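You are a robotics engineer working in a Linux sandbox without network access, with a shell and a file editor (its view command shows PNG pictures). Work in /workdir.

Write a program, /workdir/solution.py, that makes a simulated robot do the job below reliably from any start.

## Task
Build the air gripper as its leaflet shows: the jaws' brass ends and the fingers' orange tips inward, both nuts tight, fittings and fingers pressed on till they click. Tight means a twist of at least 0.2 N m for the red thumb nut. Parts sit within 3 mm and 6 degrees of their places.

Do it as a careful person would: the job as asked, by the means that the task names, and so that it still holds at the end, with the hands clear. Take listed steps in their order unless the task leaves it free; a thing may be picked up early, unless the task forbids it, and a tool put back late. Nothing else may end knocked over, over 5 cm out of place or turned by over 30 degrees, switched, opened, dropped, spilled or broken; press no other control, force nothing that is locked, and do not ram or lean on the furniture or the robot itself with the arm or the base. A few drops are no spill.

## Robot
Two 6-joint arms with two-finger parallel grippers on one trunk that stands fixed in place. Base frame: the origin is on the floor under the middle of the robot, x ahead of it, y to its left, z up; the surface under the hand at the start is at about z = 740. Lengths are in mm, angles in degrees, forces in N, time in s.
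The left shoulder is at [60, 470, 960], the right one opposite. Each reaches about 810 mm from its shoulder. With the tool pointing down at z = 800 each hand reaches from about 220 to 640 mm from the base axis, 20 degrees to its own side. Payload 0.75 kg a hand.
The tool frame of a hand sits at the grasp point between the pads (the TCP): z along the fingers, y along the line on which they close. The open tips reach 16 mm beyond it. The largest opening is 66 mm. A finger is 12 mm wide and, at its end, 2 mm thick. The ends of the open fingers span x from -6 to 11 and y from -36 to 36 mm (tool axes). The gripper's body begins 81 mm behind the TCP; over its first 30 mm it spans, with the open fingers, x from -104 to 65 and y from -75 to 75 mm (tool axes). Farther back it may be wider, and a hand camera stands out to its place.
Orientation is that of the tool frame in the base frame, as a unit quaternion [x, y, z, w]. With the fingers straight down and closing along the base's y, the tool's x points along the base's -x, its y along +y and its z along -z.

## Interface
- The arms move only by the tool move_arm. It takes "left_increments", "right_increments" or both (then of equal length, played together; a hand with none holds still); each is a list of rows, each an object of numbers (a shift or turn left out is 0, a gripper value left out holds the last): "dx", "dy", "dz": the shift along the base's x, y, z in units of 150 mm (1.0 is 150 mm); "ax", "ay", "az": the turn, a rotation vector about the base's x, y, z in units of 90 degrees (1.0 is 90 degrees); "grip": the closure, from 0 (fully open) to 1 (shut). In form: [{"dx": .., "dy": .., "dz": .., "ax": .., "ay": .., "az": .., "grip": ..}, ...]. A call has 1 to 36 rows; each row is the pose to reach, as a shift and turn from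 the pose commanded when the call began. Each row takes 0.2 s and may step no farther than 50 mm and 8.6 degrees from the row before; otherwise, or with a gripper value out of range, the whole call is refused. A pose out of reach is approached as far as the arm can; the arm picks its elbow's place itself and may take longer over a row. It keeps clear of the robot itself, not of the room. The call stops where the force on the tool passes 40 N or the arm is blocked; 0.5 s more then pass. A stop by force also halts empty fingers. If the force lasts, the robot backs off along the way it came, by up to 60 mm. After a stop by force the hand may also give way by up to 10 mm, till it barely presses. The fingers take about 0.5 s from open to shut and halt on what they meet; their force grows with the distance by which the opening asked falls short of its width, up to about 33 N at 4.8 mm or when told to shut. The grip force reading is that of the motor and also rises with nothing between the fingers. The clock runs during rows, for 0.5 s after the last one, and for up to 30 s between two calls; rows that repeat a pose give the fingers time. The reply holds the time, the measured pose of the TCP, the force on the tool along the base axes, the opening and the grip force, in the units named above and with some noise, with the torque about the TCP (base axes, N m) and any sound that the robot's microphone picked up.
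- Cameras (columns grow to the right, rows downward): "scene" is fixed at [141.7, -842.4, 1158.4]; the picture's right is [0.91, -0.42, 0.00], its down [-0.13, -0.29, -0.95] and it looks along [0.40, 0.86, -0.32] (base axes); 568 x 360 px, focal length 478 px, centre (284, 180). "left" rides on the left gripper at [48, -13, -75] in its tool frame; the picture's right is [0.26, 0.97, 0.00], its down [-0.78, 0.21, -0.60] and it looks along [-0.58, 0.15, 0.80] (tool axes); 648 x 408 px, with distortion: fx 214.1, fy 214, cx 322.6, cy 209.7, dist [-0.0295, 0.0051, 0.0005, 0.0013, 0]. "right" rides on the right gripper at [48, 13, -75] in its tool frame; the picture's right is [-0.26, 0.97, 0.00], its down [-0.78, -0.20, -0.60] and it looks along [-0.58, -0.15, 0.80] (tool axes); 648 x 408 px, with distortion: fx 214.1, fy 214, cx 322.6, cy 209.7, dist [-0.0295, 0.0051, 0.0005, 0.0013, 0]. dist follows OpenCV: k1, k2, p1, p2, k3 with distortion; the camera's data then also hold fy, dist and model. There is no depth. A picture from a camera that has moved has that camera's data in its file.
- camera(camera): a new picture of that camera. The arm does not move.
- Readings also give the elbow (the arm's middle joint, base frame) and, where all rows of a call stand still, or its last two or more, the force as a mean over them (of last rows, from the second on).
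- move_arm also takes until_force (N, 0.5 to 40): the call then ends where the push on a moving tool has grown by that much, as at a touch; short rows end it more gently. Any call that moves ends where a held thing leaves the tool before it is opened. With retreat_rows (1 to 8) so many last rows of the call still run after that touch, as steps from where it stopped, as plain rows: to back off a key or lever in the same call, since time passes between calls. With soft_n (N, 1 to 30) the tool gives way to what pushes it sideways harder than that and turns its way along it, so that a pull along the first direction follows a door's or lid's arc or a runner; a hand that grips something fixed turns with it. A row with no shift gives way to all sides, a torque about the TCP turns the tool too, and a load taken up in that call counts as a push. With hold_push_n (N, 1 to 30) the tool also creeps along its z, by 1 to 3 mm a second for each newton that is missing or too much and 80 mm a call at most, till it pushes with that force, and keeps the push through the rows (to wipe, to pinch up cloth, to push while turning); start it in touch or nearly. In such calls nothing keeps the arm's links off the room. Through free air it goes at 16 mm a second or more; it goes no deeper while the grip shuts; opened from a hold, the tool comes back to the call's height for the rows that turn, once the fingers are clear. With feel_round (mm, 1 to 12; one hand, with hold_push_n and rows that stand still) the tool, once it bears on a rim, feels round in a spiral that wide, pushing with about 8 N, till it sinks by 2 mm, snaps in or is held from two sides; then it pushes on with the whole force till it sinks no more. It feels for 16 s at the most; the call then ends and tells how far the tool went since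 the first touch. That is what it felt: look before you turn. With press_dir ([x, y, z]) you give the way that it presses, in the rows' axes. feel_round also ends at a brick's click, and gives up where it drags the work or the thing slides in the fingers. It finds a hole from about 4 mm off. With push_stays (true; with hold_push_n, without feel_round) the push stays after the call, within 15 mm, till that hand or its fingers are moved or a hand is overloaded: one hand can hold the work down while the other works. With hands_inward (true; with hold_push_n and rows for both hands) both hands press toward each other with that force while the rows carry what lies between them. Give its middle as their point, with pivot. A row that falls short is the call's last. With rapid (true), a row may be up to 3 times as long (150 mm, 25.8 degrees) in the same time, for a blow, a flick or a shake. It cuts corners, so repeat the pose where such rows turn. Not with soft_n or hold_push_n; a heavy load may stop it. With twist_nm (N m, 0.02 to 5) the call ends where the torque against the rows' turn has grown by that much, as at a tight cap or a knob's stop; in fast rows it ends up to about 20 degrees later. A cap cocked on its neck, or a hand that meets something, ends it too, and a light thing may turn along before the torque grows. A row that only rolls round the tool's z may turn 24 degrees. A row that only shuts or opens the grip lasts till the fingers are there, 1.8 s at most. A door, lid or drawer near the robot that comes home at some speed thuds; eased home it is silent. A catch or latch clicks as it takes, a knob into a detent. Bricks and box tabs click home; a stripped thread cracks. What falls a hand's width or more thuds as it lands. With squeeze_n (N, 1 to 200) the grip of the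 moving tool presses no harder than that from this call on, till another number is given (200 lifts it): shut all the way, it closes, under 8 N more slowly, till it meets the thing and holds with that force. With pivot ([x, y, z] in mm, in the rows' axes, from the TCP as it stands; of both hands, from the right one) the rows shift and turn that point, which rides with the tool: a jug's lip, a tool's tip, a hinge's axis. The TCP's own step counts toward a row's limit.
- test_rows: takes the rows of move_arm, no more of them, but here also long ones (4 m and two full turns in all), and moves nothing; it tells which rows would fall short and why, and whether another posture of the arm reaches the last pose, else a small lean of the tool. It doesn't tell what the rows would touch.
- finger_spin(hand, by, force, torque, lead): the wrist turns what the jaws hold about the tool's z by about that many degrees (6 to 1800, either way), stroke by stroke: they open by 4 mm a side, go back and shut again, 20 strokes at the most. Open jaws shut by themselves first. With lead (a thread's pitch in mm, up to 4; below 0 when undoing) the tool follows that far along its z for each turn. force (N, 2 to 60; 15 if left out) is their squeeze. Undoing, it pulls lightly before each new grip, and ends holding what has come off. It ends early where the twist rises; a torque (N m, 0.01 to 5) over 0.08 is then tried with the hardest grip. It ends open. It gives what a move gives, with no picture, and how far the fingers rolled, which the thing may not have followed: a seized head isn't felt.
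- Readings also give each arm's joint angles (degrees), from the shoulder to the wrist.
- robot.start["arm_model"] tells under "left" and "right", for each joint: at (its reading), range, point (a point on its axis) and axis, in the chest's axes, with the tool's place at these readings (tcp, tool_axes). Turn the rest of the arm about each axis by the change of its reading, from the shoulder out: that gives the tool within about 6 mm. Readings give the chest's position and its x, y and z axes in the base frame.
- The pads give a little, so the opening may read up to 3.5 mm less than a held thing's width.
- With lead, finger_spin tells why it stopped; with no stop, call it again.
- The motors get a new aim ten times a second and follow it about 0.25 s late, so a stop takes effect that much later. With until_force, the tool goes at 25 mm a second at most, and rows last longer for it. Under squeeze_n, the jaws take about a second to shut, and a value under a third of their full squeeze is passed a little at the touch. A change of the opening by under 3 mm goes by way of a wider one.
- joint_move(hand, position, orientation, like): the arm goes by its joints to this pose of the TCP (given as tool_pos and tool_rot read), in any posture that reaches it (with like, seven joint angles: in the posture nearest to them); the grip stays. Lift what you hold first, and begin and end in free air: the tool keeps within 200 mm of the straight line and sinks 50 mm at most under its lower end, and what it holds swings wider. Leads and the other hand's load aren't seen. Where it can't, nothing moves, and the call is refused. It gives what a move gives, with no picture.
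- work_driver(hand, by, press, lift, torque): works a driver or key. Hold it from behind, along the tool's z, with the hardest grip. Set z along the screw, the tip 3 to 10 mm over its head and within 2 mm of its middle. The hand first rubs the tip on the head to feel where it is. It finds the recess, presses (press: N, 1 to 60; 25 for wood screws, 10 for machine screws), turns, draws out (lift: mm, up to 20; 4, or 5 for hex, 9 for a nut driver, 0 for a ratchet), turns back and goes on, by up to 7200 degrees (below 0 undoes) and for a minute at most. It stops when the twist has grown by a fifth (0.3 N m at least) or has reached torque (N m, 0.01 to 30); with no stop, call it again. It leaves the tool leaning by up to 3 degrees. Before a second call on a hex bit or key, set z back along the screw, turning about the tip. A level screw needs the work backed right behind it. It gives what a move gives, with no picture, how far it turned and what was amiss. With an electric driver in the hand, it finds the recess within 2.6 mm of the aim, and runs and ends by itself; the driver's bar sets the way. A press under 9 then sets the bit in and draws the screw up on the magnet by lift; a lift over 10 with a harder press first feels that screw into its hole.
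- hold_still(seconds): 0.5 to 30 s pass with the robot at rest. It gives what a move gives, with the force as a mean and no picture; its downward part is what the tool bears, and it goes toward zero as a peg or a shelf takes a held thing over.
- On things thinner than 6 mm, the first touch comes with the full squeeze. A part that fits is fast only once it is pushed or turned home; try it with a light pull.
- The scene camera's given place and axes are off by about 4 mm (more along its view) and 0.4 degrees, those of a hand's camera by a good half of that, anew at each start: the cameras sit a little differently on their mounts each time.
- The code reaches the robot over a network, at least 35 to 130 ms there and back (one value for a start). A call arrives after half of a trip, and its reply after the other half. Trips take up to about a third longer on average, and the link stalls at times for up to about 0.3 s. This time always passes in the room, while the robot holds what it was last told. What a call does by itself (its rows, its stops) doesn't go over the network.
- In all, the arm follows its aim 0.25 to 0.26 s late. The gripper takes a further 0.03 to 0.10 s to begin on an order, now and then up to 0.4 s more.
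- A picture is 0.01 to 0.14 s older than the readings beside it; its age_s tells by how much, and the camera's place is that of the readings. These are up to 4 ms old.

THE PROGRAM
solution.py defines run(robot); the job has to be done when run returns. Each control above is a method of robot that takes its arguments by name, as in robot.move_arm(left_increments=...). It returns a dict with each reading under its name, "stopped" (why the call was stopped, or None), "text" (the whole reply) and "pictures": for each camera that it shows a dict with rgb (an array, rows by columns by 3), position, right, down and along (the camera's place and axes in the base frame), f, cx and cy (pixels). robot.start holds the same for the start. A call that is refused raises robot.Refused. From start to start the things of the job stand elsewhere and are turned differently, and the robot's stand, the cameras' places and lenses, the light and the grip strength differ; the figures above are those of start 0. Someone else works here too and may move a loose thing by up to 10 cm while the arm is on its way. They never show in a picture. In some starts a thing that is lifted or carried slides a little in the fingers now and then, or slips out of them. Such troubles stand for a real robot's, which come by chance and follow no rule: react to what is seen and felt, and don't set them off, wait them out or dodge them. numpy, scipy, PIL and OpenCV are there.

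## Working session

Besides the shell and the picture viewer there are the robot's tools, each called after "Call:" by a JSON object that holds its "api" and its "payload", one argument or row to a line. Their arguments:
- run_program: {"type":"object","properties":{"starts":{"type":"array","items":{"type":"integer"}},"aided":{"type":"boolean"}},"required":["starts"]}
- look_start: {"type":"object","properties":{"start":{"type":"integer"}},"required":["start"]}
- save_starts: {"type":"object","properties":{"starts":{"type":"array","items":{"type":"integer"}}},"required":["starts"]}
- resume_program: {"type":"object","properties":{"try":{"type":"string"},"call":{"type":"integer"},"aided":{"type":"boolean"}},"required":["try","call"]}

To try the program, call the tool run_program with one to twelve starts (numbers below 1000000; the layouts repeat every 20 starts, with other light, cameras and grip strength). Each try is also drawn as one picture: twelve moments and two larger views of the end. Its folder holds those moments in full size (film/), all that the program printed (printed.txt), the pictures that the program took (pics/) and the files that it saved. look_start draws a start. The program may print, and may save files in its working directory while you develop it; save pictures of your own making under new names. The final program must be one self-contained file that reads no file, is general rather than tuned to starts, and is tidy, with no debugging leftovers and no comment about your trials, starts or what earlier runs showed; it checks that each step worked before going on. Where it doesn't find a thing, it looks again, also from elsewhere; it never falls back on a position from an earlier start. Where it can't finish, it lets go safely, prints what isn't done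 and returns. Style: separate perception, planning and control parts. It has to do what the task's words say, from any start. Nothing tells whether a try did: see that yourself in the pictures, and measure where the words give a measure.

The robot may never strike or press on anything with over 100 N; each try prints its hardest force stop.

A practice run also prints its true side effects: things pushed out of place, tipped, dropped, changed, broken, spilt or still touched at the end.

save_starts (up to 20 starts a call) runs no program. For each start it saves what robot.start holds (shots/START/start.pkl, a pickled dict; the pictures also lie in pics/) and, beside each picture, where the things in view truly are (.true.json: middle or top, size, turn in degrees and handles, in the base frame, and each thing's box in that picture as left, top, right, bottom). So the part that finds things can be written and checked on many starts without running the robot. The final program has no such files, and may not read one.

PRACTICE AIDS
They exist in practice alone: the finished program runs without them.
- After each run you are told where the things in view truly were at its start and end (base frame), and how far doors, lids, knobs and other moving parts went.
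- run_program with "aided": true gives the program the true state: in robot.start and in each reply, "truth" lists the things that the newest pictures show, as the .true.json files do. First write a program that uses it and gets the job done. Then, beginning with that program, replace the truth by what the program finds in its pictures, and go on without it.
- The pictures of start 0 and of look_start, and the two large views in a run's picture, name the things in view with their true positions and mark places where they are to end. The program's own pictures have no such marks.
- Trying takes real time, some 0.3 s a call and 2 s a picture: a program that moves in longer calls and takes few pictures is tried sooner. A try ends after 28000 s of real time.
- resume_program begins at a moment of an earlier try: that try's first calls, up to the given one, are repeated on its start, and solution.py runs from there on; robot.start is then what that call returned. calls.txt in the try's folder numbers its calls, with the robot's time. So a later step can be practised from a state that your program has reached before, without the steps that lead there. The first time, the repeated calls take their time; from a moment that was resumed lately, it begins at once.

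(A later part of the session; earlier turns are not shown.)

```bash
cd /workdir; cat runs/011_start0/notes.txt | cut -c1-230
```

```text
[3 5s]    look left 
[6 12s]    look right nut 0.69 est-true [-0.2 -1.8  0.4] z [756.0, 783.0] tilt 0/0; nut 0.70 est-true [ 0.  -1.8  0.4] z [756.0, 783.0] tilt 0/0
[8 20s]    look right cover 0.56 est-true [ 1.7 -0.2  0.4] z [752.0, 757.0] tilt 0/0; guide 0.72 est-true [ 1.3 -0.3  0.1] z [740.0, 756.0] tilt 0/0
[8 20s] WORLD body [ 526 -120  740] 0 0.61; board [481 100 740] 22 0.73; leaflet [719 -88 740] -0 0.63; guide [ 402 -202  740] 12 0.72; cover [ 496 -328  752] 9 0.56; finger [ 637 -281  740] 6 0.71; finger [ 650 -363  740] 175 0.6
[8 20s] CKPT 8
[8 20s] PLAN piston left lean 5 yaw 142 [330. -50.] 8
[10 31s] came [ 5.9 -2.4 13.8 -0.  -1.9  0.2]
[11 31s]    look left piston 0.30 est-true [0.  1.8 0.7] z [756.0, 791.0] tilt 0/0; fitting 0.45 est-true [-0.9  1.5 -0.1] z [745.0, 777.0] tilt 0/0
[12 33s] lined up [-3.8 -0.9 -2.1 -0.1  0.4 -0.3]
[13 34s] lined up [ 0.6  0.4 -1.3  0.3  0.1  0. ]
[14 36s] at take, off [ 1.8 -0.6  0.7  0.2 -0.1  0.2]
[15 37s] closed 10.7 33.4 [ 2.1 -0.9  1.7  0.1 -0.1  0.1]
[18 42s]    look left piston(held) 0.42 est-true [0.8 0.1 0.1] z [755.0, 790.0] tilt 1/2; nut 0.55 est-true [-0.5  0.5  0.5] z [756.0, 783.0] tilt 0/0
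[18 42s] in hand [-2.4  0.3 -1.5 -0.6 -0.9  0. ]
[19 45s] down, off [-0.6 -0.4 -0.3  0.4 -0.1 -0.2] [-7.1 14.8  6.7]
[20 46s] opened [-0.7  1.3 -4.3  0.5  0.2 -0.1] [-7.8 14.7  1.9]
[21 48s] off [-0.1 -0.3 18.4  0.3  0.1  0.2]
[22 48s]    look left piston 0.36 est-true [ 1.7 -0.   0.5] z [740.0, 775.0] tilt 0/0; nut 0.56 est-true [-0.1  0.7  0.5] z [756.0, 783.0] tilt 0/0
[22 48s] CKPT 22
[22 48s] PLAN piston right lean 4 yaw -120 seat 16
[24 57s] came [ 2.7  5.4  9.3  0.5 -1.1 -0.3]
[25 57s]    look right piston 0.46 est-true [2.  0.5 0.6] z [740.0, 775.0] tilt 0/0; nut 0.67 est-true [0.3 1.2 0.5] z [756.0, 783.0] tilt 0/0
[26 59s] lined up [-0.4 -0.3 -0.4 -0.1 -0.   0.2]
[27 60s] at take, off [-0.4 -0.6 -1.5 -0.2  0.1 -0.1]
[28 61s] closed 10.5 33.2 [-0.4 -0.5 -1.3 -0.2  0.1 -0.1]
[30 66s] came [-0.3 -0.3  3.3  0.2  0.2  0.1]
[31 66s]    look right piston(held) 0.45 est-true [2.9 2.2 0.4] z [811.0, 846.0] tilt 1/2; body 0.65
[31 66s] in hand [ 0.7 -0.3  0.5  0.7 -0.7 -0. ]
[32 68s] lined up [ 3.  -2.6  2.6  0.  -0.5  0.2]
[33 68s]    look right piston(held) 0.42 est-true [2.4 2.9 0.2] z [803.0, 839.0] tilt 1/1; body 0.66
[34 70s] lined up [-0.9  0.2 -0.3 -0.4  0.  -0.3]
[35 72s] in, off [ 0.   0.4 -0.5  0.3  0.3  0. ] [-8.7 -6.1  4.8]
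[36 72s]    look right piston(held) 0.44 est-true [ 2.1  2.2 -0.1] z [778.0, 813.0] tilt 1/0; body 0.62
[37 75s] opened [-0.2 -0.3 -2.8  0.1 -0.2 -0.1] [ 4.5  2.8 -0.9]
[38 76s] off [ 1.2  0.7 19.3 -0.1  0.1 -0.1]
[39 76s]    look right piston 0.60 est-true [1.9 2.6 0.5] z [778.0, 813.0] tilt 0/0; body 0.66
[39 76s] CKPT 39
[39 76s] PLAN guide right lean 4 yaw -78 seat 20
[40 83s] came [ 0.1  0.3 -8.5 -0.8 -2.1  0.1]
[41 83s]    look right guide 0.60 est-true [ 2.6  1.7 -0. ] z [740.0, 756.0] tilt 0/0; body 0.48
[42 86s] lined up [-0.2  2.2  0.7 -0.1 -0.1  0.1]
[43 88s] at take, off [-0.7 -0.9 -1.   0.   0.4  0.1]
[44 89s] closed 47.5 33.0 [-0.8 -0.9 -0.8  0.2  0.3 -0. ]
[46 93s] came [-0.2 -1.4  9.1  0.8 -0.  -0.1]
[47 93s]    look right guide(held) 0.44 est-true [ 2.   2.9 -0.4] z [834.0, 852.0] tilt 1/1; piston MISS est-true [2.  2.6 0.5] z [778.0, 813.0] tilt 0/0
[47 93s] in hand [ 0.5  0.1  0.6 -0.4 -0.2 -0.1]
[48 95s] lined up [ 0.6 -1.1  1.7  0.1 -0.4 -0. ]
[49 95s]    look right guide(held) 0.44 est-true [ 2.2  3.1 -1.5] z [835.0, 852.0] tilt 1/1; piston MISS est-true [2.  2.6 0.5] z [778.0, 813.0] tilt 0/0
[50 97s] lined up [-0.4 -0.1 -1.  -0.1 -0.   0. ]
[51 100s] in, off [ 0.6  0.9  0.2 -0.2  0.2  0. ] [3.3 2.8 1.8]
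[52 100s]    look right guide(held) 0.43 est-true [ 1.9  3.1 -0.3] z [798.0, 815.0] tilt 0/0; piston 0.51 est-true [2.  2.6 0.5] z [778.0, 813.0] tilt 0/0
[53 102s] opened [-0.5  0.6 -0.4  0.2  0.  -0.1] [8.5 6.9 0.8]
[54 104s] off [ 0.9 -0.4 20.6 -0.1 -0.3  0.2]
[55 104s]    look right guide 0.45 est-true [ 1.8  3.5 -0.1] z [798.0, 814.0] tilt 0/0; piston 0.50 est-true [2.  2.9 0.5] z [778.0, 813.0] tilt 0/0
[55 104s] CKPT 55
[55 104s] PLAN jaw right lean 12 yaw 116 seat 28
[56 113s] came [ 1.7 -2.6 -3.1  2.3 -2.4 -0. ]
[57 113s]    look right jaw 0.47 est-true [4.7 3.  0.4] z [740.0, 771.0] tilt 0/0; cover 0.61 est-true [4.6 2.5 0.5] z [752.0, 757.0] tilt 0/0
[58 115s] lined up [-0.2 -1.1 -1.4 -0.4  0.1  0.4]
[59 117s] at take, off [ 1.   2.1  0.5  0.1 -0.   0.1]
[60 118s] closed 11.0 33.0 [ 0.9  2.5  1.7  0.2 -0.1 -0. ]
[62 126s] came [-1.7  1.1  3.2  0.8 -3.5 -0.1]
[63 126s]    look right jaw(held) 0.40 est-true [2.  3.  0.3] z [826.0, 858.0] tilt 4/5; guide 0.41 est-true [ 1.9  3.5 -0.2] z [798.0, 814.0] tilt 0/0
[63 126s] in hand [ 0.8  0.5 -2.2 -1.9 -0.2 -0.2]
[64 128s] lined up [-1.3  0.4 -1.   0.1  0.3 -0.1]
[65 128s]    look right jaw(held) 0.43 est-true [ 2.5  2.9 -0. ] z [822.0, 853.0] tilt 2/0; guide 0.45 est-true [ 1.9  3.5 -0.2] z [798.0, 814.0] tilt 0/0
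[66 130s] lined up [ 0.1  0.2 -0.5 -0.   0.1  0.1]
[67 132s] in, off [ 0.3  0.4 -1.  -0.6  0.3  0.2] [ 5.   1.5 10.4]
[68 132s]    look right jaw(held) 0.46 est-true [ 2.6  2.9 -0.1] z [802.0, 833.0] tilt 2/1; guide 0.41 est-true [ 1.8  3.5 -0.2] z [798.0, 814.0] tilt 0/0
[69 135s] opened [-0.4  0.5  0.1  0.2  0.1 -0. ] [3.8 2.3 0.5]
[70 136s] off [-0.1 -0.4 16.6 -0.5  0.6  0.1]
[71 136s]    look right jaw 0.48 est-true [1.8 3.3 0.2] z [802.0, 833.0] tilt 0/0; guide 0.41 est-true [ 1.7  3.3 -0.2] z [798.0, 814.0] tilt 0/0
[71 136s] CKPT 71
[71 136s] PLAN jaw right lean 10 yaw -173 [ 400. -240.] 32
[72 143s] came [ 2.8 -0.4  0.3  2.4 -0.3 -0.3]
[73 143s]    look right jaw 0.60 est-true [2.8 3.6 0.3] z [740.0, 771.0] tilt 0/0; finger 0.63 est-true [ 3.8  3.2 -0.3] z [740.0, 792.0] tilt 0/0
[74 145s] lined up [-0.8 -3.2 -5.3 -0.   0.3  0.1]
[75 146s] at take, off [ 1.9  1.1  5.6 -0.2 -0.4  0. ]
[76 148s] closed 10.8 33.5 [ 1.3  1.5  5.6 -0.2 -0.3  0. ]
[79 153s]    look right jaw(held) 0.43 est-true [2.6 2.3 0.3] z [765.0, 796.0] tilt 1/2; cover 0.57 est-true [4.5 2.3 0.5] z [752.0, 757.0] tilt 0/0
[79 153s] in hand [-3.7  0.3 -5.2 -0.2 -1.1 -0. ]
[80 156s] down, off [ 1.   0.6 -0.6 -0.4  0.1 -0. ] [-5.7 -4.6  8.7]
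[81 158s] opened [-0.   0.2 -0.   0.   0.   0. ] [0.  1.2 0.9]
[82 159s] off [ 0.9 -0.5 19.7 -0.3  0.3 -0.1]
[83 159s]    look right jaw 0.56 est-true [3.4 1.9 0.4] z [740.0, 771.0] tilt 0/0; cover 0.57 est-true [4.4 2.2 0.5] z [752.0, 757.0] tilt 0/0
[83 159s] CKPT 83
[83 159s] PLAN jaw right lean 0 yaw 120 seat 11
[84 165s] came [-0.4 -1.2  0.3  2.  -0.3  0.1]
[85 165s]    look right jaw 0.47 est-true [3.5 1.8 0.4] z [740.0, 771.0] tilt 0/0; cover 0.58 est-true [4.4 2.2 0.5] z [752.0, 757.0] tilt 0/0
[86 167s] lined up [ 0.6 -0.6 -0.1  0.2  0.1 -0.1]
[87 169s] at take, off [ 0.8  0.9  0.8  0.1 -0.1 -0.2]
[88 170s] closed 10.9 33.0 [ 0.8  0.9  1.  -0.  -0.1  0. ]
[90 178s] came [-1.9  1.4  8.2  1.5 -2.6  0.3]
[91 178s]    look right jaw(held) 0.35 est-true [ 1.7  2.7 -0.2] z [821.0, 854.0] tilt 3/5; guide 0.33 est-true [ 1.7  3.3 -0.2] z [798.0, 814.0] tilt 0/0
[91 178s] in hand [ 1.1  0.6 -0.9 -0.8  1.5 -0. ]
[92 180s] lined up [ 1.2 -1.2 -1.3 -0.4 -0.2 -0.1]
[93 180s]    look right jaw(held) 0.32 est-true [ 2.1  3.8 -0.9] z [824.0, 856.0] tilt 2/1; guide 0.38 est-true [ 1.7  3.3 -0.2] z [798.0, 814.0] tilt 0/0
[94 182s] lined up [ 0.2  2.8  2.7  0.4  0.1 -0.2]
[95 183s] lined up [-0.1 -1.6  0.5 -0.3 -0.3  0.3]
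[96 184s] lined up [-1.   0.2 -2.3  0.   0.4  0. ]
[97 186s] in, off [ 0.5 -0.1  0.2  0.   0.4 -0.1] [ 5.5  3.2 10.2]
[98 186s]    look right jaw(held) MISS est-true [ 1.5  2.6 -0. ] z [802.0, 833.0] tilt 1/0; guide 0.35 est-true [ 1.7  3.3 -0.2] z [798.0, 814.0] tilt 0/0
[99 189s] opened [ 0.5  0.4  0.9  0.3 -0.2 -0. ] [7.8 6.6 0.8]
[100 190s] off [-0.6  0.7 19.6  0.2  0.4 -0.2]
[101 190s]    look right jaw 0.42 est-true [2.  3.  0.2] z [802.0, 833.0] tilt 0/0; guide 0.35 est-true [ 1.7  3.3 -0.2] z [798.0, 814.0] tilt 0/0
[101 190s] CKPT 101
[101 190s] PLAN cover right lean 8 yaw -80 seat 22
[102 195s] came [ 1.5 -1.3 -5.8 -0.7 -0.1 -0.1]
[103 195s]    look right cover 0.48 est-true [4.3 2.3 0.5] z [752.0, 757.0] tilt 0/0; finger 0.73 est-true [ 3.4  3.4 -0.2] z [740.0, 792.0] tilt 0/0
[104 198s] lined up [ 1.1  1.2  1.3 -0.1 -0.4 -0.1]
[105 200s] at take, off [-2.  -0.  -2.2  0.3  0.7  0. ]
[106 201s] closed 47.1 33.0 [-2.4 -0.2 -2.  -0.1  0.9  0.1]
[108 206s] came [-1.3 -0.8  7.1  0.9  0.1  0.2]
[109 206s]    look right cover(held) 0.48 est-true [2.8 3.3 0.1] z [839.0, 847.0] tilt 1/2; jaw MISS est-true [1.7 3.2 0.2] z [802.0, 833.0] tilt 0/0
[109 206s] in hand [-0.2  0.1  1.9 -1.4 -0.1  0.2]
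[110 208s] lined up [-0.7 -1.  -2.5 -0.  -0.1 -0.2]
[111 208s]    look right cover(held) 0.48 est-true [ 2.3  2.8 -0.7] z [843.0, 848.0] tilt 0/1; jaw MISS est-true [1.7 3.2 0.2] z [802.0, 833.0] tilt 0/0
[112 210s] lined up [-0.3  1.1 -0.1  0.   0.2 -0.1]
[113 213s] in, off [ 0.1  0.1 -0.2 -0.4  0.2  0. ] [5.4 2.5 9.7]
[114 213s]    look right cover(held) 0.59 est-true [ 1.7  3.  -0.3] z [814.0, 820.0] tilt 1/0; guide MISS est-true [ 1.7  3.3 -0.2] z [798.0, 814.0] tilt 0/0
[115 216s] opened [-0.5  0.5 -0.3  0.4  0.1 -0.2] [3.3 3.  0.6]
[116 217s] off [ 0.3 -1.8 11.  -0.3 -0.1 -0.4]
[117 217s]    look right cover 0.61 est-true [1.7 2.9 0.5] z [814.0, 819.0] tilt 0/0; jaw 0.43 est-true [2.1 2.9 0.2] z [802.0, 833.0] tilt 0/0
[117 217s] CKPT 117
[117 217s] PLAN nut right lean 16 yaw -127 seat 17
[118 222s] came [ 0.9  0.7  2.6  1.3  0.5 -0.3]
[119 222s]    look right nut 0.57 est-true [0.1 1.9 0.5] z [756.0, 783.0] tilt 0/0; fitting 0.31 est-true [-0.6  2.4 -0.2] z [745.0, 777.0] tilt 0/0
[120 224s] lined up [ 1.1  0.3  3.4  0.3 -0.3  0.3]
[121 226s] at take, off [-0.1  0.1 -4.  -0.1 -0.1  0.2]
[122 226s] closed 24.9 32.7 [ 0.2  0.1 -2.  -0.3 -0.2  0.1]
[124 231s] came [-2.8 -0.5 -4.9  0.4  0.2  0.1]
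[125 231s]    look right nut(held) 0.61 est-true [2.1 2.8 0.3] z [848.0, 876.0] tilt 1/1; jaw 0.48 est-true [2.1 2.9 0.2] z [802.0, 833.0] tilt 0/0
[125 231s] in hand [ 0.2  0.   1.9  0.1 -0.3  0. ]
[126 234s] lined up [ 2.3 -0.   0.8 -0.1  0.2  0.2]
[127 234s]    look right nut(held) 0.55 est-true [2.6 2.7 0.3] z [835.0, 862.0] tilt 0/0; jaw 0.34 est-true [2.1 2.9 0.2] z [802.0, 833.0] tilt 0/0
[128 236s] lined up [ 2.  -1.3  1.4 -0.1 -0.2 -0.3]
[129 237s] lined up [-0.8  0.5 -0.3  0.2 -0.  -0.2]
[130 239s] in, off [-0.6 -0.4 -8.4 -0.2  0.2 -0.1] [-4.6 -3.8 12.6]
[131 239s]    look right nut(held) 0.58 est-true [2.3 3.  0.2] z [826.0, 853.0] tilt 0/1; jaw 0.38 est-true [2.1 2.9 0.3] z [802.0, 833.0] tilt 0/0
[131 239s] stroke -120 112
[132 244s] turned True z 4.1 twist 0.05 [-19.4 -14.5   6.3] 24.9 left [ 0.3  1.1 -2.8  3.4 -1.3  0.5]
[133 244s]    look right nut(held) 0.61 est-true [ 2.7  3.1 -0.8] z [826.0, 853.0] tilt 0/3; jaw 0.46 est-true [2.1 2.9 0.3] z [802.0, 833.0] tilt 0/0
[133 244s]    yaw [(-22.0, [525.0, -174.0, 840.0]), (113.0, [500.0, 49.0, 769.0])]
[135 253s] back [-0.2  4.5  9.7  1.4 -4.8  0.7] 0.1
[136 256s]    !! move_arm stopped in row 5 (right hand): the force on the tool passed its limit at 40 N (the readings are from after the stop); the commanded pose is now the measured one
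[136 256s] turned False z -2.9 twist 0.15 [-10.9  -6.3  -5. ] 23.9 left [ -8.7   7.6   3.1   3.   -1.6 137.9]
[137 256s]    look right nut(held) MISS est-true [  7.3  -0.7 -11.4] z [826.0, 853.0] tilt 0/3; jaw MISS est-true [2.1 2.9 0.3] z [802.0, 833.0] tilt 0/0
[137 256s]    yaw [(-23.0, [525.0, -174.0, 840.0]), (113.0, [500.0, 49.0, 769.0])]
[138 258s] opened [-0.  -1.1  0.2  0.1 -0.4 -0.1] [-1.5 -0.2  0.4]
[139 260s] off [ 9.1  3.8 37.7  2.1 -3.1 -0.8]
[140 260s]    look right nut MISS est-true [ 2.3  3.  -7.7] z [826.0, 853.0] tilt 0/0; jaw 0.40 est-true [2.1 2.9 0.3] z [802.0, 833.0] tilt 0/0
[140 260s] NOT SEEN nut
[140 260s] CKPT 140
[140 260s] PLAN nut right lean 28 yaw -127 seat 38
[141 267s] came [ 3.5  1.7  3.7  2.7 -0.1 -0.2]
[142 267s]    look right nut 0.64 est-true [-0.4  2.   0.4] z [756.0, 783.0] tilt 0/0; fitting 0.44 est-true [-1.   2.6 -0.2] z [745.0, 777.0] tilt 0/0
[143 269s] lined up [-1.1 -0.5 -1.5  0.2  0.   0.3]
[144 271s] at take, off [ 0.5  1.1  1.6 -0.  -0.2  0.2]
[145 272s] closed 25.0 32.7 [ 1.1  1.   3.3 -0.3 -0.2  0.2]
[147 275s] came [-1.3 -1.5 -4.9 -0.4  0.3  0.1]
[148 275s]    look right nut(held) 0.57 est-true [1.4 3.  0.4] z [848.0, 876.0] tilt 0/1; jaw 0.44 est-true [1.8 3.  0.2] z [802.0, 833.0] tilt 0/0
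[148 275s] in hand [-3.2  0.1 -2.1 -0.  -0.2  0. ]
[149 278s] lined up [ 1.3  0.2  0.4  0.1 -0.  -0. ]
[150 278s]    look right nut(held) 0.59 est-true [0.9 2.7 0.7] z [835.0, 862.0] tilt 1/0; jaw 0.43 est-true [1.8 3.  0.2] z [802.0, 833.0] tilt 0/0
[151 280s] lined up [ 0.7  0.2  1.7  0.3 -0.2 -0. ]
[152 282s] in, off [-0.5 -0.2 -8.2 -0.1  0.2 -0.1] [-2.2 -1.2 13. ]
[153 282s]    look right nut(held) 0.58 est-true [1.1 2.9 0.2] z [826.0, 853.0] tilt 0/0; jaw 0.41 est-true [1.8 2.9 0.2] z [802.0, 833.0] tilt 0/0
[153 282s] stroke -64 72
[154 286s] turned True z 5.7 twist 0.05 [-15.3 -16.1   5.9] 25.0 left [-0.7  0.1 -3.6  2.8  0.5 -0.1]
[155 286s]    look right nut(held) 0.45 est-true [ 1.7  3.4 -1. ] z [826.0, 853.0] tilt 0/2; jaw MISS est-true [1.8 2.9 0.2] z [802.0, 833.0] tilt 0/0
[155 286s]    yaw [(-13.0, [525.0, -174.0, 840.0]), (36.0, [525.0, -66.0, 840.0])]
[156 292s] back [ 1.6 -0.8  6.7 -0.6 -2.7 -0.1] -0.04
[157 298s] turned True z 2.3 twist 0.09 [-14.3 -16.7   3.5] 24.3 left [-1.7  1.1 -1.5  2.7  0.3  0.3]
[158 298s]    look right nut(held) 0.43 est-true [ 2.1  2.9 -0.8] z [826.0, 853.0] tilt 0/2; jaw 0.31 est-true [1.8 2.9 0.2] z [802.0, 833.0] tilt 0/0
[158 298s]    yaw [(-13.0, [525.0, -174.0, 840.0]), (-102.0, [525.0, -66.0, 839.0])]
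[159 304s] back [ 1.5  0.   7.7 -0.3 -2.9 -0.1] -0.06
[160 309s] turned True z -0.5 twist 0.03 [-16.9 -17.7   2.9] 24.0 left [ 0.3  0.7  0.5  2.8 -0.1 -0.1]
[161 309s]    look right nut(held) 0.38 est-true [ 1.3  3.3 -1. ] z [825.0, 852.0] tilt 0/1; jaw 0.50 est-true [1.8 3.  0.2] z [802.0, 833.0] tilt 0/0
[161 309s]    yaw [(-13.0, [525.0, -174.0, 840.0]), (110.0, [525.0, -66.0, 839.0])]
[162 315s] back [ 1.  -0.2  5.7 -0.6 -2.6 -0.1] 0.0
[163 321s] turned True z 2.8 twist 0.03 [-14.2 -15.4   4.3] 24.0 left [-1.2  2.  -3.   3.   0.4  0.2]
[164 321s]    look right nut(held) 0.38 est-true [ 2.4  2.8 -0.8] z [825.0, 852.0] tilt 0/1; jaw 0.37 est-true [1.8 3.  0.2] z [802.0, 833.0] tilt 0/0
[164 321s]    yaw [(-13.0, [525.0, -174.0, 840.0]), (-39.0, [525.0, -66.0, 838.0])]
[165 327s] back [-0.5 -0.8  2.6 -0.9 -2.2  0.2] -0.02
[166 331s] turned True z -1.1 twist 0.07 [-14.6 -16.8   2.4] 23.3 left [-0.2  0.7  0.1  2.5  0.2  0.4]
[167 331s]    look right nut(held) MISS est-true [ 0.9  3.5 -5.3] z [824.0, 851.0] tilt 0/1; jaw MISS est-true [1.8 3.  0.2] z [802.0, 833.0] tilt 0/0
[167 331s]    yaw [(-13.0, [525.0, -174.0, 840.0]), (-177.0, [525.0, -66.0, 838.0])]
[168 337s] back [-0.3 -0.3  1.2 -0.8 -2.2  0.3] -0.07
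[169 343s] turned True z -1.7 twist 0.05 [-15.1 -16.8   6.6] 22.3 left [-1.1  0.8 -3.8  2.6  0.5  0.3]
[170 343s]    look right nut(held) MISS est-true [ 1.5  3.2 -5.5] z [824.0, 851.0] tilt 0/1; jaw MISS est-true [1.8 3.  0.2] z [802.0, 833.0] tilt 0/0
[170 343s]    yaw [(-13.0, [525.0, -174.0, 840.0]), (47.0, [525.0, -66.0, 837.0])]
[171 349s] back [-1.6 -1.6  0.6 -1.  -1.8 -0.1] -0.12
[172 354s] turned True z -2.8 twist 0.03 [-13.5 -14.8   5.3] 22.3 left [-2.2  1.  -3.9  2.5  0.6  0. ]
[173 354s]    look right nut(held) MISS est-true [ 2.1  2.7 -7.7] z [823.0, 850.0] tilt 0/1; jaw MISS est-true [1.8 3.  0.2] z [802.0, 833.0] tilt 0/0
[173 354s]    yaw [(-13.0, [525.0, -174.0, 840.0]), (-95.0, [525.0, -66.0, 837.0])]
[174 361s] back [-0.9 -0.8  0.4 -0.9 -2.   0.1] -0.07
[175 366s] turned True z -3.1 twist 0.1 [-14.3 -16.5   7. ] 22.4 left [-1.3 -0.2 -5.7  2.4  0.6  0.1]
[176 366s]    look right nut(held) MISS est-true [ 1.   3.4 -7.5] z [823.0, 850.0] tilt 0/1; jaw MISS est-true [1.8 3.  0.2] z [802.0, 833.0] tilt 0/0
[176 366s]    yaw [(-13.0, [525.0, -174.0, 840.0]), (126.0, [525.0, -66.0, 836.0])]
[177 372s] back [-1.6 -0.6  1.6 -0.8 -2.   0.4] -0.1
[178 378s] turned True z -6.7 twist 0.06 [-14.8 -16.2   3.9] 21.7 left [-1.   1.4 -2.9  2.8  0.3  0.5]
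[179 378s]    look right nut(held) MISS est-true [ 1.6  2.7 -9.1] z [822.0, 849.0] tilt 0/1; jaw MISS est-true [1.8 4.  0.2] z [802.0, 833.0] tilt 0/0
[179 378s]    yaw [(-13.0, [525.0, -174.0, 840.0]), (-13.0, [525.0, -66.0, 836.0])]
[180 384s] back [-1.1  0.2  3.  -0.6 -2.  -0.1] -0.05
[181 388s]    !! move_arm stopped in row 9 (right hand): the torque grew by the amount asked; the commanded pose is now the measured one
[181 388s] turned False z -5.8 twist -0.07 [-0.2  0.6 -5.1] 21.6 left [ -2.3   9.8  -5.5  -0.    0.6 -77.5]
[182 388s]    look right nut(held) MISS est-true [ 0.7  2.3 -9.7] z [822.0, 849.0] tilt 0/1; jaw 0.36 est-true [1.7 2.8 0.2] z [802.0, 833.0] tilt 0/0
[182 388s]    yaw [(-13.0, [525.0, -174.0, 840.0]), (-73.0, [525.0, -66.0, 836.0])]
[183 391s] opened [-1.8  2.6  0.4  0.   0.1  0.3] [0.9 0.7 0.7]
[184 392s] off [ 0.1  2.  22.4  0.  -0.3  0.1]
[185 392s]    look right nut 0.33 est-true [ 3.6  5.3 -3.6] z [822.0, 849.0] tilt 0/0; jaw 0.44 est-true [1.7 3.5 0.2] z [802.0, 833.0] tilt 0/0
[185 392s] CKPT 185
[185 392s] PLAN finger right lean 10 yaw 175 [ 400. -240.] 12
[186 398s] came [ 0.6  3.1 -0.8  0.9 -0.2  0.1]
[187 398s]    look right finger 0.60 est-true [ 4.4  4.2 -0.2] z [740.0, 792.0] tilt 0/0; finger 0.56 est-true [ 3.2  3.8 -0.4] z [740.0, 792.0] tilt 0/0
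[188 400s] lined up [-0.  -1.5  0.3 -0.3 -0.3 -0. ]
[189 402s] at take, off [-0.2  0.1 -0.7  0.1  0.4 -0.1]
[190 403s] closed 29.6 32.9 [0.1 0.3 0.9 0.1 0.6 0.1]
[193 407s]    look right finger(held) 0.65 est-true [2.4 0.9 1.3] z [761.0, 814.0] tilt 1/2; nut MISS est-true [ 2.3  3.  -7.7] z [826.0, 853.0] tilt 0/0
[193 407s] in hand [-0.1  0.7 -1.2 -0.7  0.3 -0.1]
[194 411s] down, off [-0.8  1.  -1.2 -0.1 -0.  -0. ] [-9.  -6.  10.1]
[195 413s] opened [-0.1  0.2  0.   0.   0.   0. ] [2.  0.2 0.8]
[196 414s] off [-0.8 -0.2 18.8 -0.3  0.3 -0.3]
[197 414s]    look right finger 0.59 est-true [ 3.2  1.5 -0. ] z [740.0, 792.0] tilt 0/0; nut MISS est-true [ 2.3  3.  -7.7] z [826.0, 853.0] tilt 0/0
[197 414s] CKPT 197
[197 414s] PLAN finger right lean 16 yaw -59 seat 30
[198 421s] came [ 0.2 -1.   0.5 -0.4 -2.2 -0.2]
[199 421s]    look right finger 0.44 est-true [3.6 1.7 0. ] z [740.0, 792.0] tilt 0/0; nut MISS est-true [ 2.3  3.  -7.7] z [826.0, 853.0] tilt 0/0
[200 423s] lined up [-0.4  1.6  0.4  0.1  0.1 -0.3]
[201 425s] at take, off [ 0.2 -0.1 -1.  -0.1 -0.  -0. ]
[202 426s] closed 17.8 32.7 [ 0.8 -0.5  0.3 -0.2  0.   0.2]
[204 431s] came [-0.3 -1.4  8.7  0.8 -0.5 -0.1]
[205 431s]    look right finger(held) 0.49 est-true [1.7 3.2 0.2] z [840.0, 892.0] tilt 1/1; nut MISS est-true [ 3.5  5.3 -3.6] z [822.0, 849.0] tilt 0/0
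[205 431s] in hand [ 0.7  0.3 -1.  -0.3 -0.3  0.3]
[206 433s] lined up [-1.2  0.4 -1.2  0.2  0.3 -0. ]
[207 433s]    look right finger(held) 0.48 est-true [1.9 3.  0.2] z [842.0, 895.0] tilt 1/0; nut MISS est-true [ 3.5  5.4 -3.6] z [822.0, 849.0] tilt 0/0
[208 435s] lined up [ 1.2  0.9  4.4  0.1 -0.5  0. ]
[209 436s] lined up [-2.  -0.2 -2.2  0.1  0.6 -0. ]
[210 437s] lined up [-0.3 -0.8 -2.2 -0.3  0.   0.2]
[211 439s]    !! move_arm  heard: snap
[211 439s] in, off [ 0.5  0.1 -0.6 -0.3 -0.1  0.3] [ 6.9  3.9 11.9]
[212 439s]    look right finger(held) 0.44 est-true [1.9 2.6 0.3] z [820.0, 872.0] tilt 0/0; jaw MISS est-true [2.4 3.5 0.3] z [802.0, 833.0] tilt 0/0
[213 441s] pushed, off [-0.3 -0.6 -0.6 -0.7  0.3  0.6] [ 5.9  1.3 15.6]
[214 442s] pushed, off [-1.3 -2.  -0.3 -1.2  0.6  0.7] [ 2.8  0.2 18.9]
[215 443s] pushed, off [-1.8 -4.2 -0.  -1.7  1.   0.8] [ 0.1 -1.5 24.6]
[216 445s] eased, off [ 1.2 -1.2 -4.1 -0.3  0.4 -0. ] [-2.6 -0.6 -5.2]
[217 446s] opened [-0.4  0.3  0.1  0.1  0.1  0.1] [3.6 2.7 1. ]
[218 448s] off [ 0.3 -0.4 22.7 -0.4  0.2  0.2]
[219 448s]    look right finger 0.52 est-true [ 2.4  2.6 -0.2] z [820.0, 872.0] tilt 0/0; nut 0.51 est-true [ 1.8  6.1 -3.6] z [822.0, 849.0] tilt 0/0
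[219 448s] CKPT 219
[219 448s] PLAN finger right lean 10 yaw -174 [ 400. -240.] 18
[220 454s] came [ 3.9  0.6  2.8  2.2 -0.9 -0. ]
[221 454s]    look right finger 0.63 est-true [ 3.   4.  -0.4] z [740.0, 792.0] tilt 0/0; nut MISS est-true [ 2.3  3.  -7.7] z [826.0, 853.0] tilt 0/0
[222 456s] lined up [-1.2 -1.7 -3.3 -0.4  0.4 -0.2]
[223 457s] at take, off [ 1.1  1.1  1.1 -0.1  0.2  0.1]
[224 459s] closed 29.6 32.4 [ 1.5  1.5  2.4  0.  -0.1  0.6]
[227 463s]    look right finger(held) 0.65 est-true [2.9 1.7 0.3] z [764.0, 816.0] tilt 1/1; nut MISS est-true [ 2.3  3.  -7.7] z [826.0, 853.0] tilt 0/0
[227 463s] in hand [-2.  -0.5 -1.9  0.8 -0.2 -0. ]
[228 466s] down, off [ 0.8 -2.  -0.7 -0.4  0.3 -0.1] [-7.  -3.8 13.4]
[229 469s] opened [ 0.  -0.   0.   0.1  0.   0.1] [0.7 0.2 0.3]
[230 470s] off [-0.4 -0.4 19.1 -0.2  0.6  0.1]
[231 470s]    look right finger 0.68 est-true [ 3.1  1.9 -0.1] z [740.0, 792.0] tilt 0/0; nut MISS est-true [ 2.3  3.  -7.7] z [826.0, 853.0] tilt 0/0
[231 470s] CKPT 231
[231 470s] PLAN finger right lean 4 yaw -60 seat 14
[232 476s] came [-1.1  0.  -0.2 -0.4 -2.2 -0. ]
[233 476s]    look right finger 0.52 est-true [ 3.2  2.1 -0. ] z [740.0, 792.0] tilt 0/0; nut MISS est-true [ 2.3  3.  -7.7] z [826.0, 853.0] tilt 0/0
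[234 478s] lined up [ 0.1  1.7  0.1 -0.1  0.1  0.1]
[235 480s] at take, off [ 0.5 -0.5  0.1  0.1  0.2  0.1]
[236 481s] closed 18.0 33.0 [ 1.  -0.9  0.3 -0.   0.   0.2]
[238 485s] came [-2.  -0.7  7.9  1.3 -0.3 -0.1]
[239 485s]    look right finger(held) 0.57 est-true [ 1.8  4.1 -0.3] z [840.0, 893.0] tilt 1/2; finger 0.53 est-true [ 2.3  2.6 -0.2] z [820.0, 872.0] tilt 0/0
[239 485s] in hand [ 1.2  0.2 -0.8 -0.2 -0.1  0.3]
[240 487s] lined up [ 0.5 -2.  -2.  -0.4  0.2  0.1]
[241 487s]    look right finger(held) 0.63 est-true [ 2.7  3.4 -0.4] z [842.0, 895.0] tilt 1/0; finger 0.48 est-true [ 2.3  2.6 -0.2] z [820.0, 872.0] tilt 0/0
[242 489s] lined up [ 1.   1.7  3.9  0.4 -0.4 -0. ]
[243 490s] lined up [-1.6 -0.8 -2.6 -0.3  0.3  0. ]
[244 492s] lined up [-0.2  0.4 -1.2 -0.3  0.3  0.1]
[245 493s]    !! move_arm  heard: snap
[245 493s] in, off [ 1.   0.2 -0.5  0.1  0.3 -0.2] [-8.3 -5.1  5.6]
[246 493s]    look right finger(held) 0.60 est-true [2.2 3.3 0.4] z [820.0, 872.0] tilt 1/0; jaw MISS est-true [3.  3.8 0.2] z [802.0, 833.0] tilt 0/0
[247 496s] pushed, off [ 0.3 -0.4 -0.6 -0.   0.4 -0.2] [-3.5 -2.1 14.7]
[248 497s] pushed, off [-1.  -1.3 -0.3 -0.4  0.9 -0.2] [ 2.2  0.2 21.3]
[249 498s] pushed, off [-1.8 -1.9  1.  -1.   1.3 -0. ] [-0.1  0.2 26.7]
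[250 499s] eased, off [ 1.  -1.2 -2.4 -0.3  0.4 -0.1] [-3.8 -3.3 -7.3]
[251 501s] opened [-0.4  0.6  1.   0.2  0.1  0. ] [ 3.4  2.1 -0.2]
[252 503s] off [ 0.3 -0.8 24.4 -0.6  0.6  0.3]
[253 503s]    look right finger 0.48 est-true [ 2.7  3.6 -0.2] z [820.0, 872.0] tilt 0/0; finger 0.51 est-true [ 2.4  2.7 -0.2] z [820.0, 872.0] tilt 0/0
[253 503s] END real 971 cpu 98
```

View /workdir/runs/011_start0/film.png

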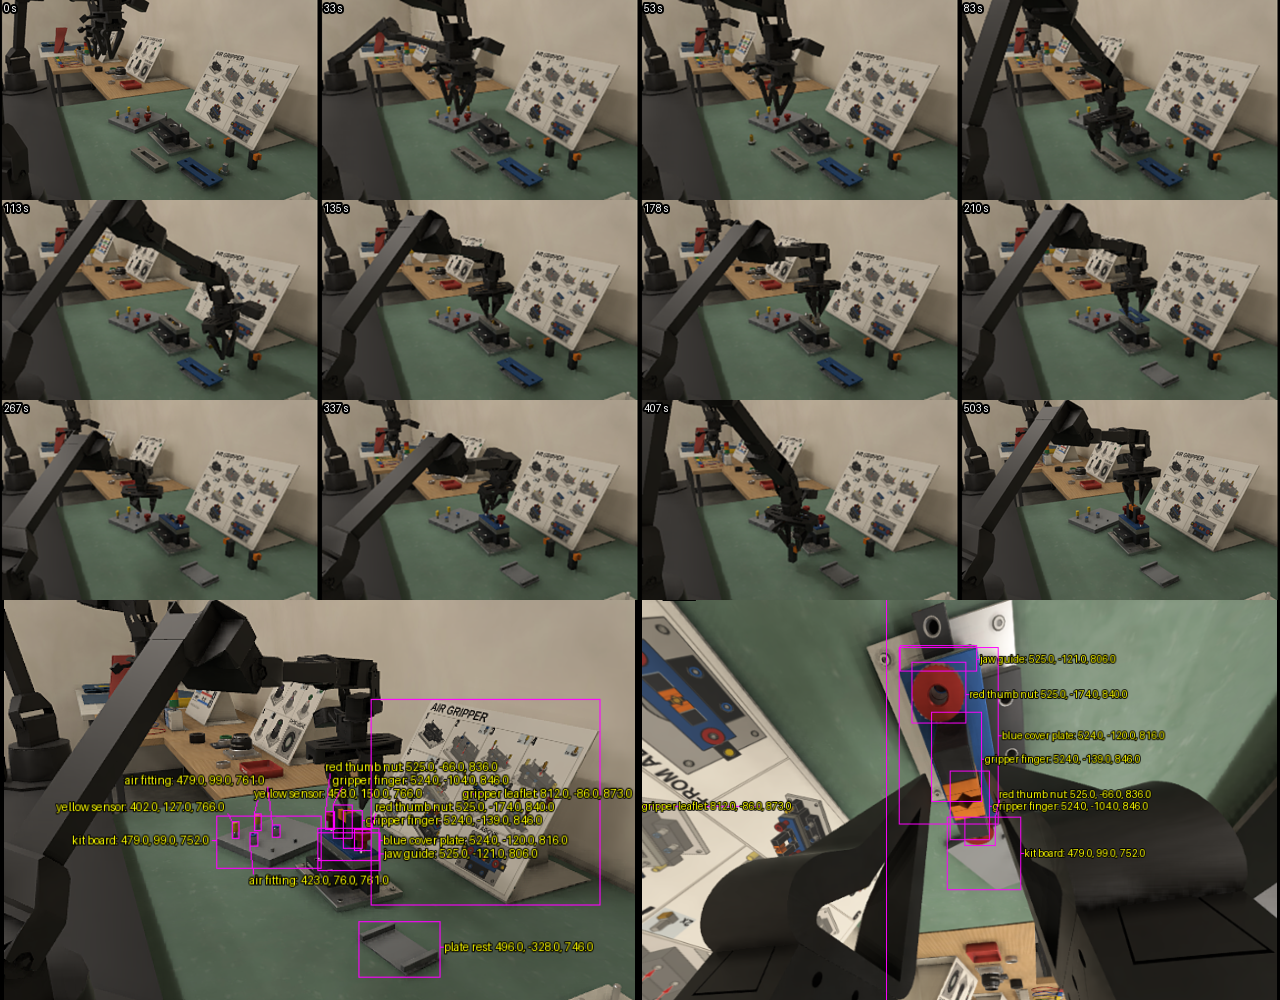

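```bash
cd /workdir; awk '/PLAN nut/{p=1} /PLAN finger/{p=0} p' runs/011_start2/notes.txt | grep -v "look right" | cut -c1-170; echo; head -60 runs/011_start4/notes.txt | cut -c1-200
```

```text
[139 279s] PLAN nut right lean 8 yaw -132 seat 8
[140 285s] came [ 1.6  1.  -3.5  1.6  0.8 -0.5]
[142 288s] lined up [-0.5  1.   0.2  0.2 -0.1  0.3]
[143 289s] at take, off [-0.3  0.6  0.5 -0.3 -0.2  0.4]
[144 290s] closed 23.9 32.9 [-0.1  0.4  0.9 -0.4 -0.2 -0. ]
[146 294s] came [-2.1  0.3 -3.9 -0.1  0.6 -0.1]
[147 294s] in hand [-0.5 -0.  -1.2  0.2 -0.6 -0. ]
[148 297s] lined up [ 1.6 -2.2 -0.3 -0.3 -0.5  0.3]
[150 299s] lined up [ 0.3 -0.2  0.2  0.  -0.  -0.1]
[151 300s] in, off [-0.6 -0.  -7.3  0.1  0.5 -0.2] [ 3.2  2.7 13.8]
[152 300s] stroke -152 152
[153 306s] turned True z 6.9 twist 0.05 [-16.5 -10.1   5.3] 23.9 left [-1.2 -0.6 -4.7  2.1 -2.1 -0.3]
[154 306s]    yaw [(-47.0, [525.0, -174.0, 839.0]), (123.0, [467.0, 21.0, 769.0])]
[156 317s] back [ 0.1  0.3  3.   0.9 -3.3  0.2] 0.0
[158 327s] turned True z 0.9 twist 0.0 [-15.8 -10.7   0.2] 24.3 left [-0.6  0.2  0.9  2.5 -2.6 -0.3]
[159 327s]    yaw [(13.0, [525.0, -174.0, 838.0]), (123.0, [467.0, 21.0, 769.0])]
[161 337s] back [ 0.2  0.2  2.2  1.  -3.5  0. ] -0.03
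[163 348s] turned True z -1.0 twist 0.05 [-16.1 -10.8   1. ] 23.8 left [-0.4  0.2  0.6  2.4 -2.7 -0.3]
[164 348s]    yaw [(73.0, [525.0, -174.0, 837.0]), (123.0, [467.0, 21.0, 769.0])]
[166 359s] back [ 0.2  0.7  2.9  1.1 -3.6  0.3] -0.05
[168 369s] turned True z -3.0 twist -0.01 [-16.3  -9.7  -0.6] 21.3 left [-0.   0.6  1.8  2.3 -2.8 -0.1]
[169 369s]    yaw [(132.0, [525.0, -174.0, 836.0]), (123.0, [467.0, 21.0, 769.0])]
[171 380s] back [-1.8  3.9  0.5  0.8 -3.1  0.6] -0.06
[173 393s]    !! move_arm stopped in row 10 (right hand): the torque grew by the amount asked; the commanded pose is now the measured one
[173 393s] turned False z -0.2 twist -0.21 [5.8 4.  1.6] 20.9 left [  0.7   0.5  -1.9   1.9  -2.  -75.2]
[174 393s]    yaw [(-91.0, [525.0, -174.0, 836.0]), (123.0, [467.0, 21.0, 769.0])]
[175 395s] opened [ 1.1  0.9  0.2  0.1 -0.3  1.2] [-2.2 -1.7  0.8]
[176 396s] off [ 1.7  0.2 23.7  0.1 -0.3  1.2]
[177 396s] CKPT 177
[177 396s] PLAN nut right lean 20 yaw -132 seat 24
[178 403s] came [ 2.5  0.2  3.1  0.1 -2.5 -0.7]
[180 405s] lined up [-1.8  1.  -1.  -0.1 -0.1  0. ]
[181 407s] at take, off [-0.6  1.2 -0.4  0.1  0.1 -0.1]
[182 408s] closed 24.0 33.1 [-0.3  0.6  0.5 -0.   0.4 -0.1]
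[184 411s] came [-1.2 -0.8 -0.7 -0.4 -0.5  0.2]
[185 411s] in hand [-0.9  0.4 -0.8 -0.8 -0.3  0.1]
[186 414s] lined up [ 2.2 -0.8  0.1  0.1 -0.  -0.3]
[188 416s] lined up [-0.5 -1.6 -1.  -0.3  0.5 -0.2]
[189 417s] lined up [ 1.3  0.8  1.9  0.1 -0.6  0.2]
[190 418s] lined up [-0.2  2.2  0.4  0.6 -0.1 -0. ]
[191 419s] in, off [-0.3  0.4 -7.1 -0.2  0.1 -0.1] [ 1.6  0.4 13.3]
[192 419s] stroke -56 64
[193 423s] turned True z 7.3 twist 0.07 [-16.5 -17.    4.8] 24.0 left [-0.3 -0.7 -5.3  1.9  0.8 -0. ]
[194 423s]    yaw [(-91.0, [525.0, -174.0, 836.0]), (55.0, [525.0, -66.0, 840.0])]
[195 428s] back [-0.3 -2.2  0.1 -1.  -2.1  0.5] -0.06
[196 432s] turned True z 4.0 twist 0.11 [-13.2 -14.5   2.3] 24.2 left [-3.1  0.6 -3.   1.9  1.1  0.5]
[197 432s]    yaw [(-91.0, [525.0, -174.0, 836.0]), (-65.0, [525.0, -66.0, 839.0])]
[198 438s] back [ 0.  -2.2  0.  -1.1 -2.   0. ] -0.08
[199 443s] turned True z 3.2 twist 0.04 [-11.8 -13.    2.4] 24.3 left [-3.2  0.8 -3.4  2.1  1.1  0.4]
[200 443s]    yaw [(-91.0, [525.0, -174.0, 836.0]), (175.0, [525.0, -66.0, 839.0])]
[201 448s] back [ 0.4 -2.2 -0.3 -1.1 -1.9  0.3] -0.09
[202 452s] turned True z 2.4 twist 0.13 [-12.1 -15.4   1.7] 23.9 left [-3.1  0.9 -2.6  2.1  1.3  0.2]
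[203 452s]    yaw [(-91.0, [525.0, -174.0, 836.0]), (55.0, [525.0, -66.0, 838.0])]
[204 457s] back [ 0.2 -1.5  0.3 -1.  -1.9 -0. ] -0.08
[205 462s] turned True z 2.3 twist 0.08 [-13.1 -15.    0.9] 22.3 left [-2.8  0.7 -2.7  1.9  1.1  0.3]
[206 462s]    yaw [(-91.0, [525.0, -174.0, 836.0]), (-65.0, [525.0, -66.0, 838.0])]
[207 468s] back [ 1.3 -1.4  1.2 -1.  -2.   0.4] -0.08
[208 473s] turned True z 1.3 twist 0.09 [-14.  -15.9   1.1] 21.2 left [-3.1  1.1 -1.7  2.2  0.8  0.4]
[209 473s]    yaw [(-91.0, [525.0, -174.0, 836.0]), (175.0, [525.0, -66.0, 838.0])]
[210 478s] back [-0.8 -0.  -0.3 -1.2 -2.1  0.4] -0.07
[211 484s] turned True z 2.8 twist 0.14 [-15.2 -16.7   4.7] 20.9 left [-0.4  0.5 -3.6  2.3  0.7 -0.4]
[212 484s]    yaw [(-91.0, [525.0, -174.0, 836.0]), (56.0, [525.0, -66.0, 837.0])]
[213 489s] back [ 0.3 -3.9 -2.2 -1.2 -2.2 -0.1] -0.06
[214 496s] turned True z 5.4 twist 0.19 [-14.2 -17.1   4.2] 20.8 left [-4.2  1.5 -5.8  1.8  1.3  0.1]
[215 496s]    yaw [(-91.0, [525.0, -174.0, 836.0]), (-63.0, [525.0, -66.0, 837.0])]
[216 501s] back [-0.6 -1.8 -2.4 -1.1 -2.2  0.2] -0.09
[217 506s]    !! move_arm stopped in row 12 (right hand): the torque grew by the amount asked; the commanded pose is now the measured one
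[217 506s] turned False z 4.0 twist -0.11 [5.  6.3 5.7] 21.0 left [ -2.9   3.   -5.7   0.5   0.7 -43.7]
[218 506s]    yaw [(-91.0, [525.0, -174.0, 836.0]), (-141.0, [525.0, -66.0, 837.0])]
[219 509s] opened [ 1.2  0.7 -0.8  0.4 -0.5  0.6] [8.6 8.7 1.1]
[220 510s] off [-0.1  1.4 24.   0.8 -0.3  0.4]
[221 510s] CKPT 221

[3 6s]    look left 
[6 14s]    look right nut 0.58 est-true [ 1.1 -2.2  0.4] z [756.0, 783.0] tilt 0/0; nut 0.56 est-true [ 0.9 -1.9  0.4] z [756.0, 783.0] tilt 0/0
[8 22s]    look right guide 0.62 est-true [-0.5  0.1 -0. ] z [740.0, 756.0] tilt 0/0; body 0.43
[10 29s]    look right cover 0.46 est-true [1.  0.2 0.5] z [752.0, 757.0] tilt 0/0; jaw 0.44 est-true [0.5 0.3 0.4] z [740.0, 771.0] tilt 0/0
[12 36s]    look right body 0.55; jaw 0.49 est-true [-0.8 -0.9  0.4] z [740.0, 771.0] tilt 0/0
[12 36s] WORLD body [ 525 -121  740] 0 0.55; board [405  29 740] 38 0.63; leaflet [715 -90 740] -1 0.62; guide [ 348 -252  740] 24 0.62; cover [ 544 -308  752] -9 0.47; finger [ 617 -387  740] -152 0.
[12 36s] CKPT 12
[12 36s] PLAN piston left lean 10 yaw 128 [290. -90.] 12
[14 45s] came [ 3.3 -1.4 11.  -0.2 -1.1  0.1]
[15 45s]    look left piston 0.43 est-true [ 0.8 -1.4  0.9] z [756.0, 791.0] tilt 0/0; fitting 0.57 est-true [ 0.2 -1.4  0.1] z [745.0, 777.0] tilt 0/0
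[16 47s] lined up [-0.2 -1.3  2.2 -0.3 -0.3  0.1]
[17 49s] at take, off [ 0.5  1.1 -2.9 -0.1  0.1  0. ]
[18 50s] closed 10.7 27.8 [ 0.1  1.8 -2.   0.1  0.3  0. ]
[21 54s]    look left piston(held) 0.47 est-true [ 0.8 -1.2  1. ] z [754.0, 789.0] tilt 0/2; fitting 0.51 est-true [ 0.4 -1.4 -0. ] z [745.0, 777.0] tilt 0/0
[21 54s] in hand [ 1.2  0.1  1.5 -0.4 -1.   0. ]
[22 57s] down, off [-3.7  0.4 -0.5  0.3  0.6  0.3] [-5.9 15.6  5.2]
[23 59s] opened [-0.3 -0.3  0.1 -0.1  0.3  0.1] [-0.6  2.9 -0.1]
[24 60s] off [ 0.4  0.5 19.3  0.6  0.3  0. ]
[25 60s]    look left piston 0.36 est-true [ 1.7 -1.7  0.5] z [740.0, 775.0] tilt 0/0; nut 0.58 est-true [ 0.8 -0.7  0.6] z [756.0, 783.0] tilt 0/0
[25 60s] CKPT 25
[25 60s] PLAN piston right lean 4 yaw -120 seat 16
[27 69s] came [-0.2  2.1  3.9  0.2 -0.9  0.4]
[28 69s]    look right piston 0.38 est-true [ 1.6 -1.3  0.6] z [740.0, 775.0] tilt 0/0; nut MISS est-true [ 0.9 -0.9  0.4] z [756.0, 783.0] tilt 0/0
[29 72s] lined up [ 0.3  1.6  1.7  0.2 -0.4 -0. ]
[30 73s] at take, off [ 0.7  0.7 -1.7  0.4  0.   0.1]
[31 74s] closed 10.7 26.9 [ 0.4  0.2 -0.7  0.1  0.1 -0. ]
[33 78s] came [-0.9 -1.2  6.8  0.8 -0.1  0.1]
[34 78s]    look right piston(held) 0.35 est-true [ 1.7 -0.6  0.6] z [807.0, 842.0] tilt 1/2; body 0.53
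[34 78s] in hand [-1.5 -0.5  0.3  0.8 -2.  -0. ]
[35 80s] lined up [ 1.1 -0.3 -0.4  0.  -0.2  0.2]
[36 80s]    look right piston(held) 0.35 est-true [ 1.6 -0.3  0.5] z [805.0, 841.0] tilt 2/0; body 0.53
[37 82s] lined up [ 0.6 -0.6 -0.5 -0.3  0.2 -0.4]
[38 85s] in, off [ -5.5  -2.5 -14.3  -1.4   1.9   0.2] [-3.7 -1.6 12.3]
[39 85s]    look right piston(held) MISS est-true [ 3.9  0.5 -1.8] z [788.0, 834.0] tilt 20/2; body 0.52
[40 88s] opened [ 0.   0.7  0.4  0.  -0.2 -0.1] [-6.  -4.3 -0.8]
[41 89s] off [-5.1 -3.4  7.5  0.6 -0.9 -0. ]
[42 89s]    look right piston MISS est-true [ -3.1  -3.3 -14.6] z [787.0, 833.0] tilt 22/0; body 0.51
[42 89s] NOT SEEN piston
[42 89s] CKPT 42
[42 89s] PLAN guide right lean 4 yaw -66 seat 19
[43 96s] came [ 0.6  0.2 -9.1 -0.7 -1.8  0.3]
[44 96s]    look right guide 0.48 est-true [ 0.8 -0.  -0.1] z [740.0, 756.0] tilt 0/0; cover MISS est-true [1.6 0.  0.5] z [752.0, 757.0] tilt 0/0
[45 99s] lined up [ 0.7  0.4 -0.1  0.1 -0.3 -0.2]
[46 100s] at take, off [ 0.5  0.1 -0.2 -0.   0.2 -0.2]
[47 102s] closed 47.6 26.9 [ 0.4  0.1  0.  -0.   0.2 -0.2]
[49 106s] came [-0.1  0.1 11.2  1.2 -0.5 -0.2]
[50 106s]    look right guide(held) 0.32 est-true [ 1.1 -0.  -0.5] z [831.0, 851.0] tilt 1/2; piston MISS est-true [ -3.1  -3.3 -14.6] z [787.0, 833.0] tilt 22/0
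[50 106s] in hand [ 0.   0.2 -0.2 -0.6 -0.1  0.1]
[51 108s] lined up [-0.2 -1.4  0.6 -0.3  0.2  0. ]
[52 108s]    look right guide(held) 0.32 est-true [1.2 0.2 0.1] z [835.0, 852.0] tilt 1/0; piston MISS est-true [ -3.1  -3.3 -14.6] z [787.0, 833.0] tilt 22/0
[53 110s] lined up [ 0.4 -0.1 -0.2 -0.  -0.2  0. ]
[54 113s] in, off [ -1.8  -0.7 -19.7  -0.9   1.3   0.7] [-3.8 -2.8 23.7]
[55 113s]    look right guide(held) 0.33 est-true [ 1.3  0.  -1.1] z [814.0, 846.0] tilt 6/6; piston MISS est-true [ -4.1  -4.3 -11.6] z [782.0, 832.0] tilt 36/0
[56 116s] opened [-0.5 -0.1  0.1  0.1 -0.1 -0. ] [5.5 3.4 0.3]
[57 117s] off [ 0.7  0.9 11.  -0.  -0.   0.5]
[58 117s]    look right guide MISS est-true [  0.9   0.7 -23. ] z [811.0, 846.0] tilt 9/0; piston MISS est-true [ -4.1  -4.3 -11.6] z [782.0, 832.0] tilt 38/0
[58 117s] NOT SEEN guide
[58 117s] CKPT 58
[58 117s] PLAN jaw right lean 12 yaw -178 seat 18
[59 121s]    !! move_arm stopped in row 5 (right hand): the force on the tool passed its limit at 40 N (the readings are from after the stop); the commanded pose is now the measured one
```

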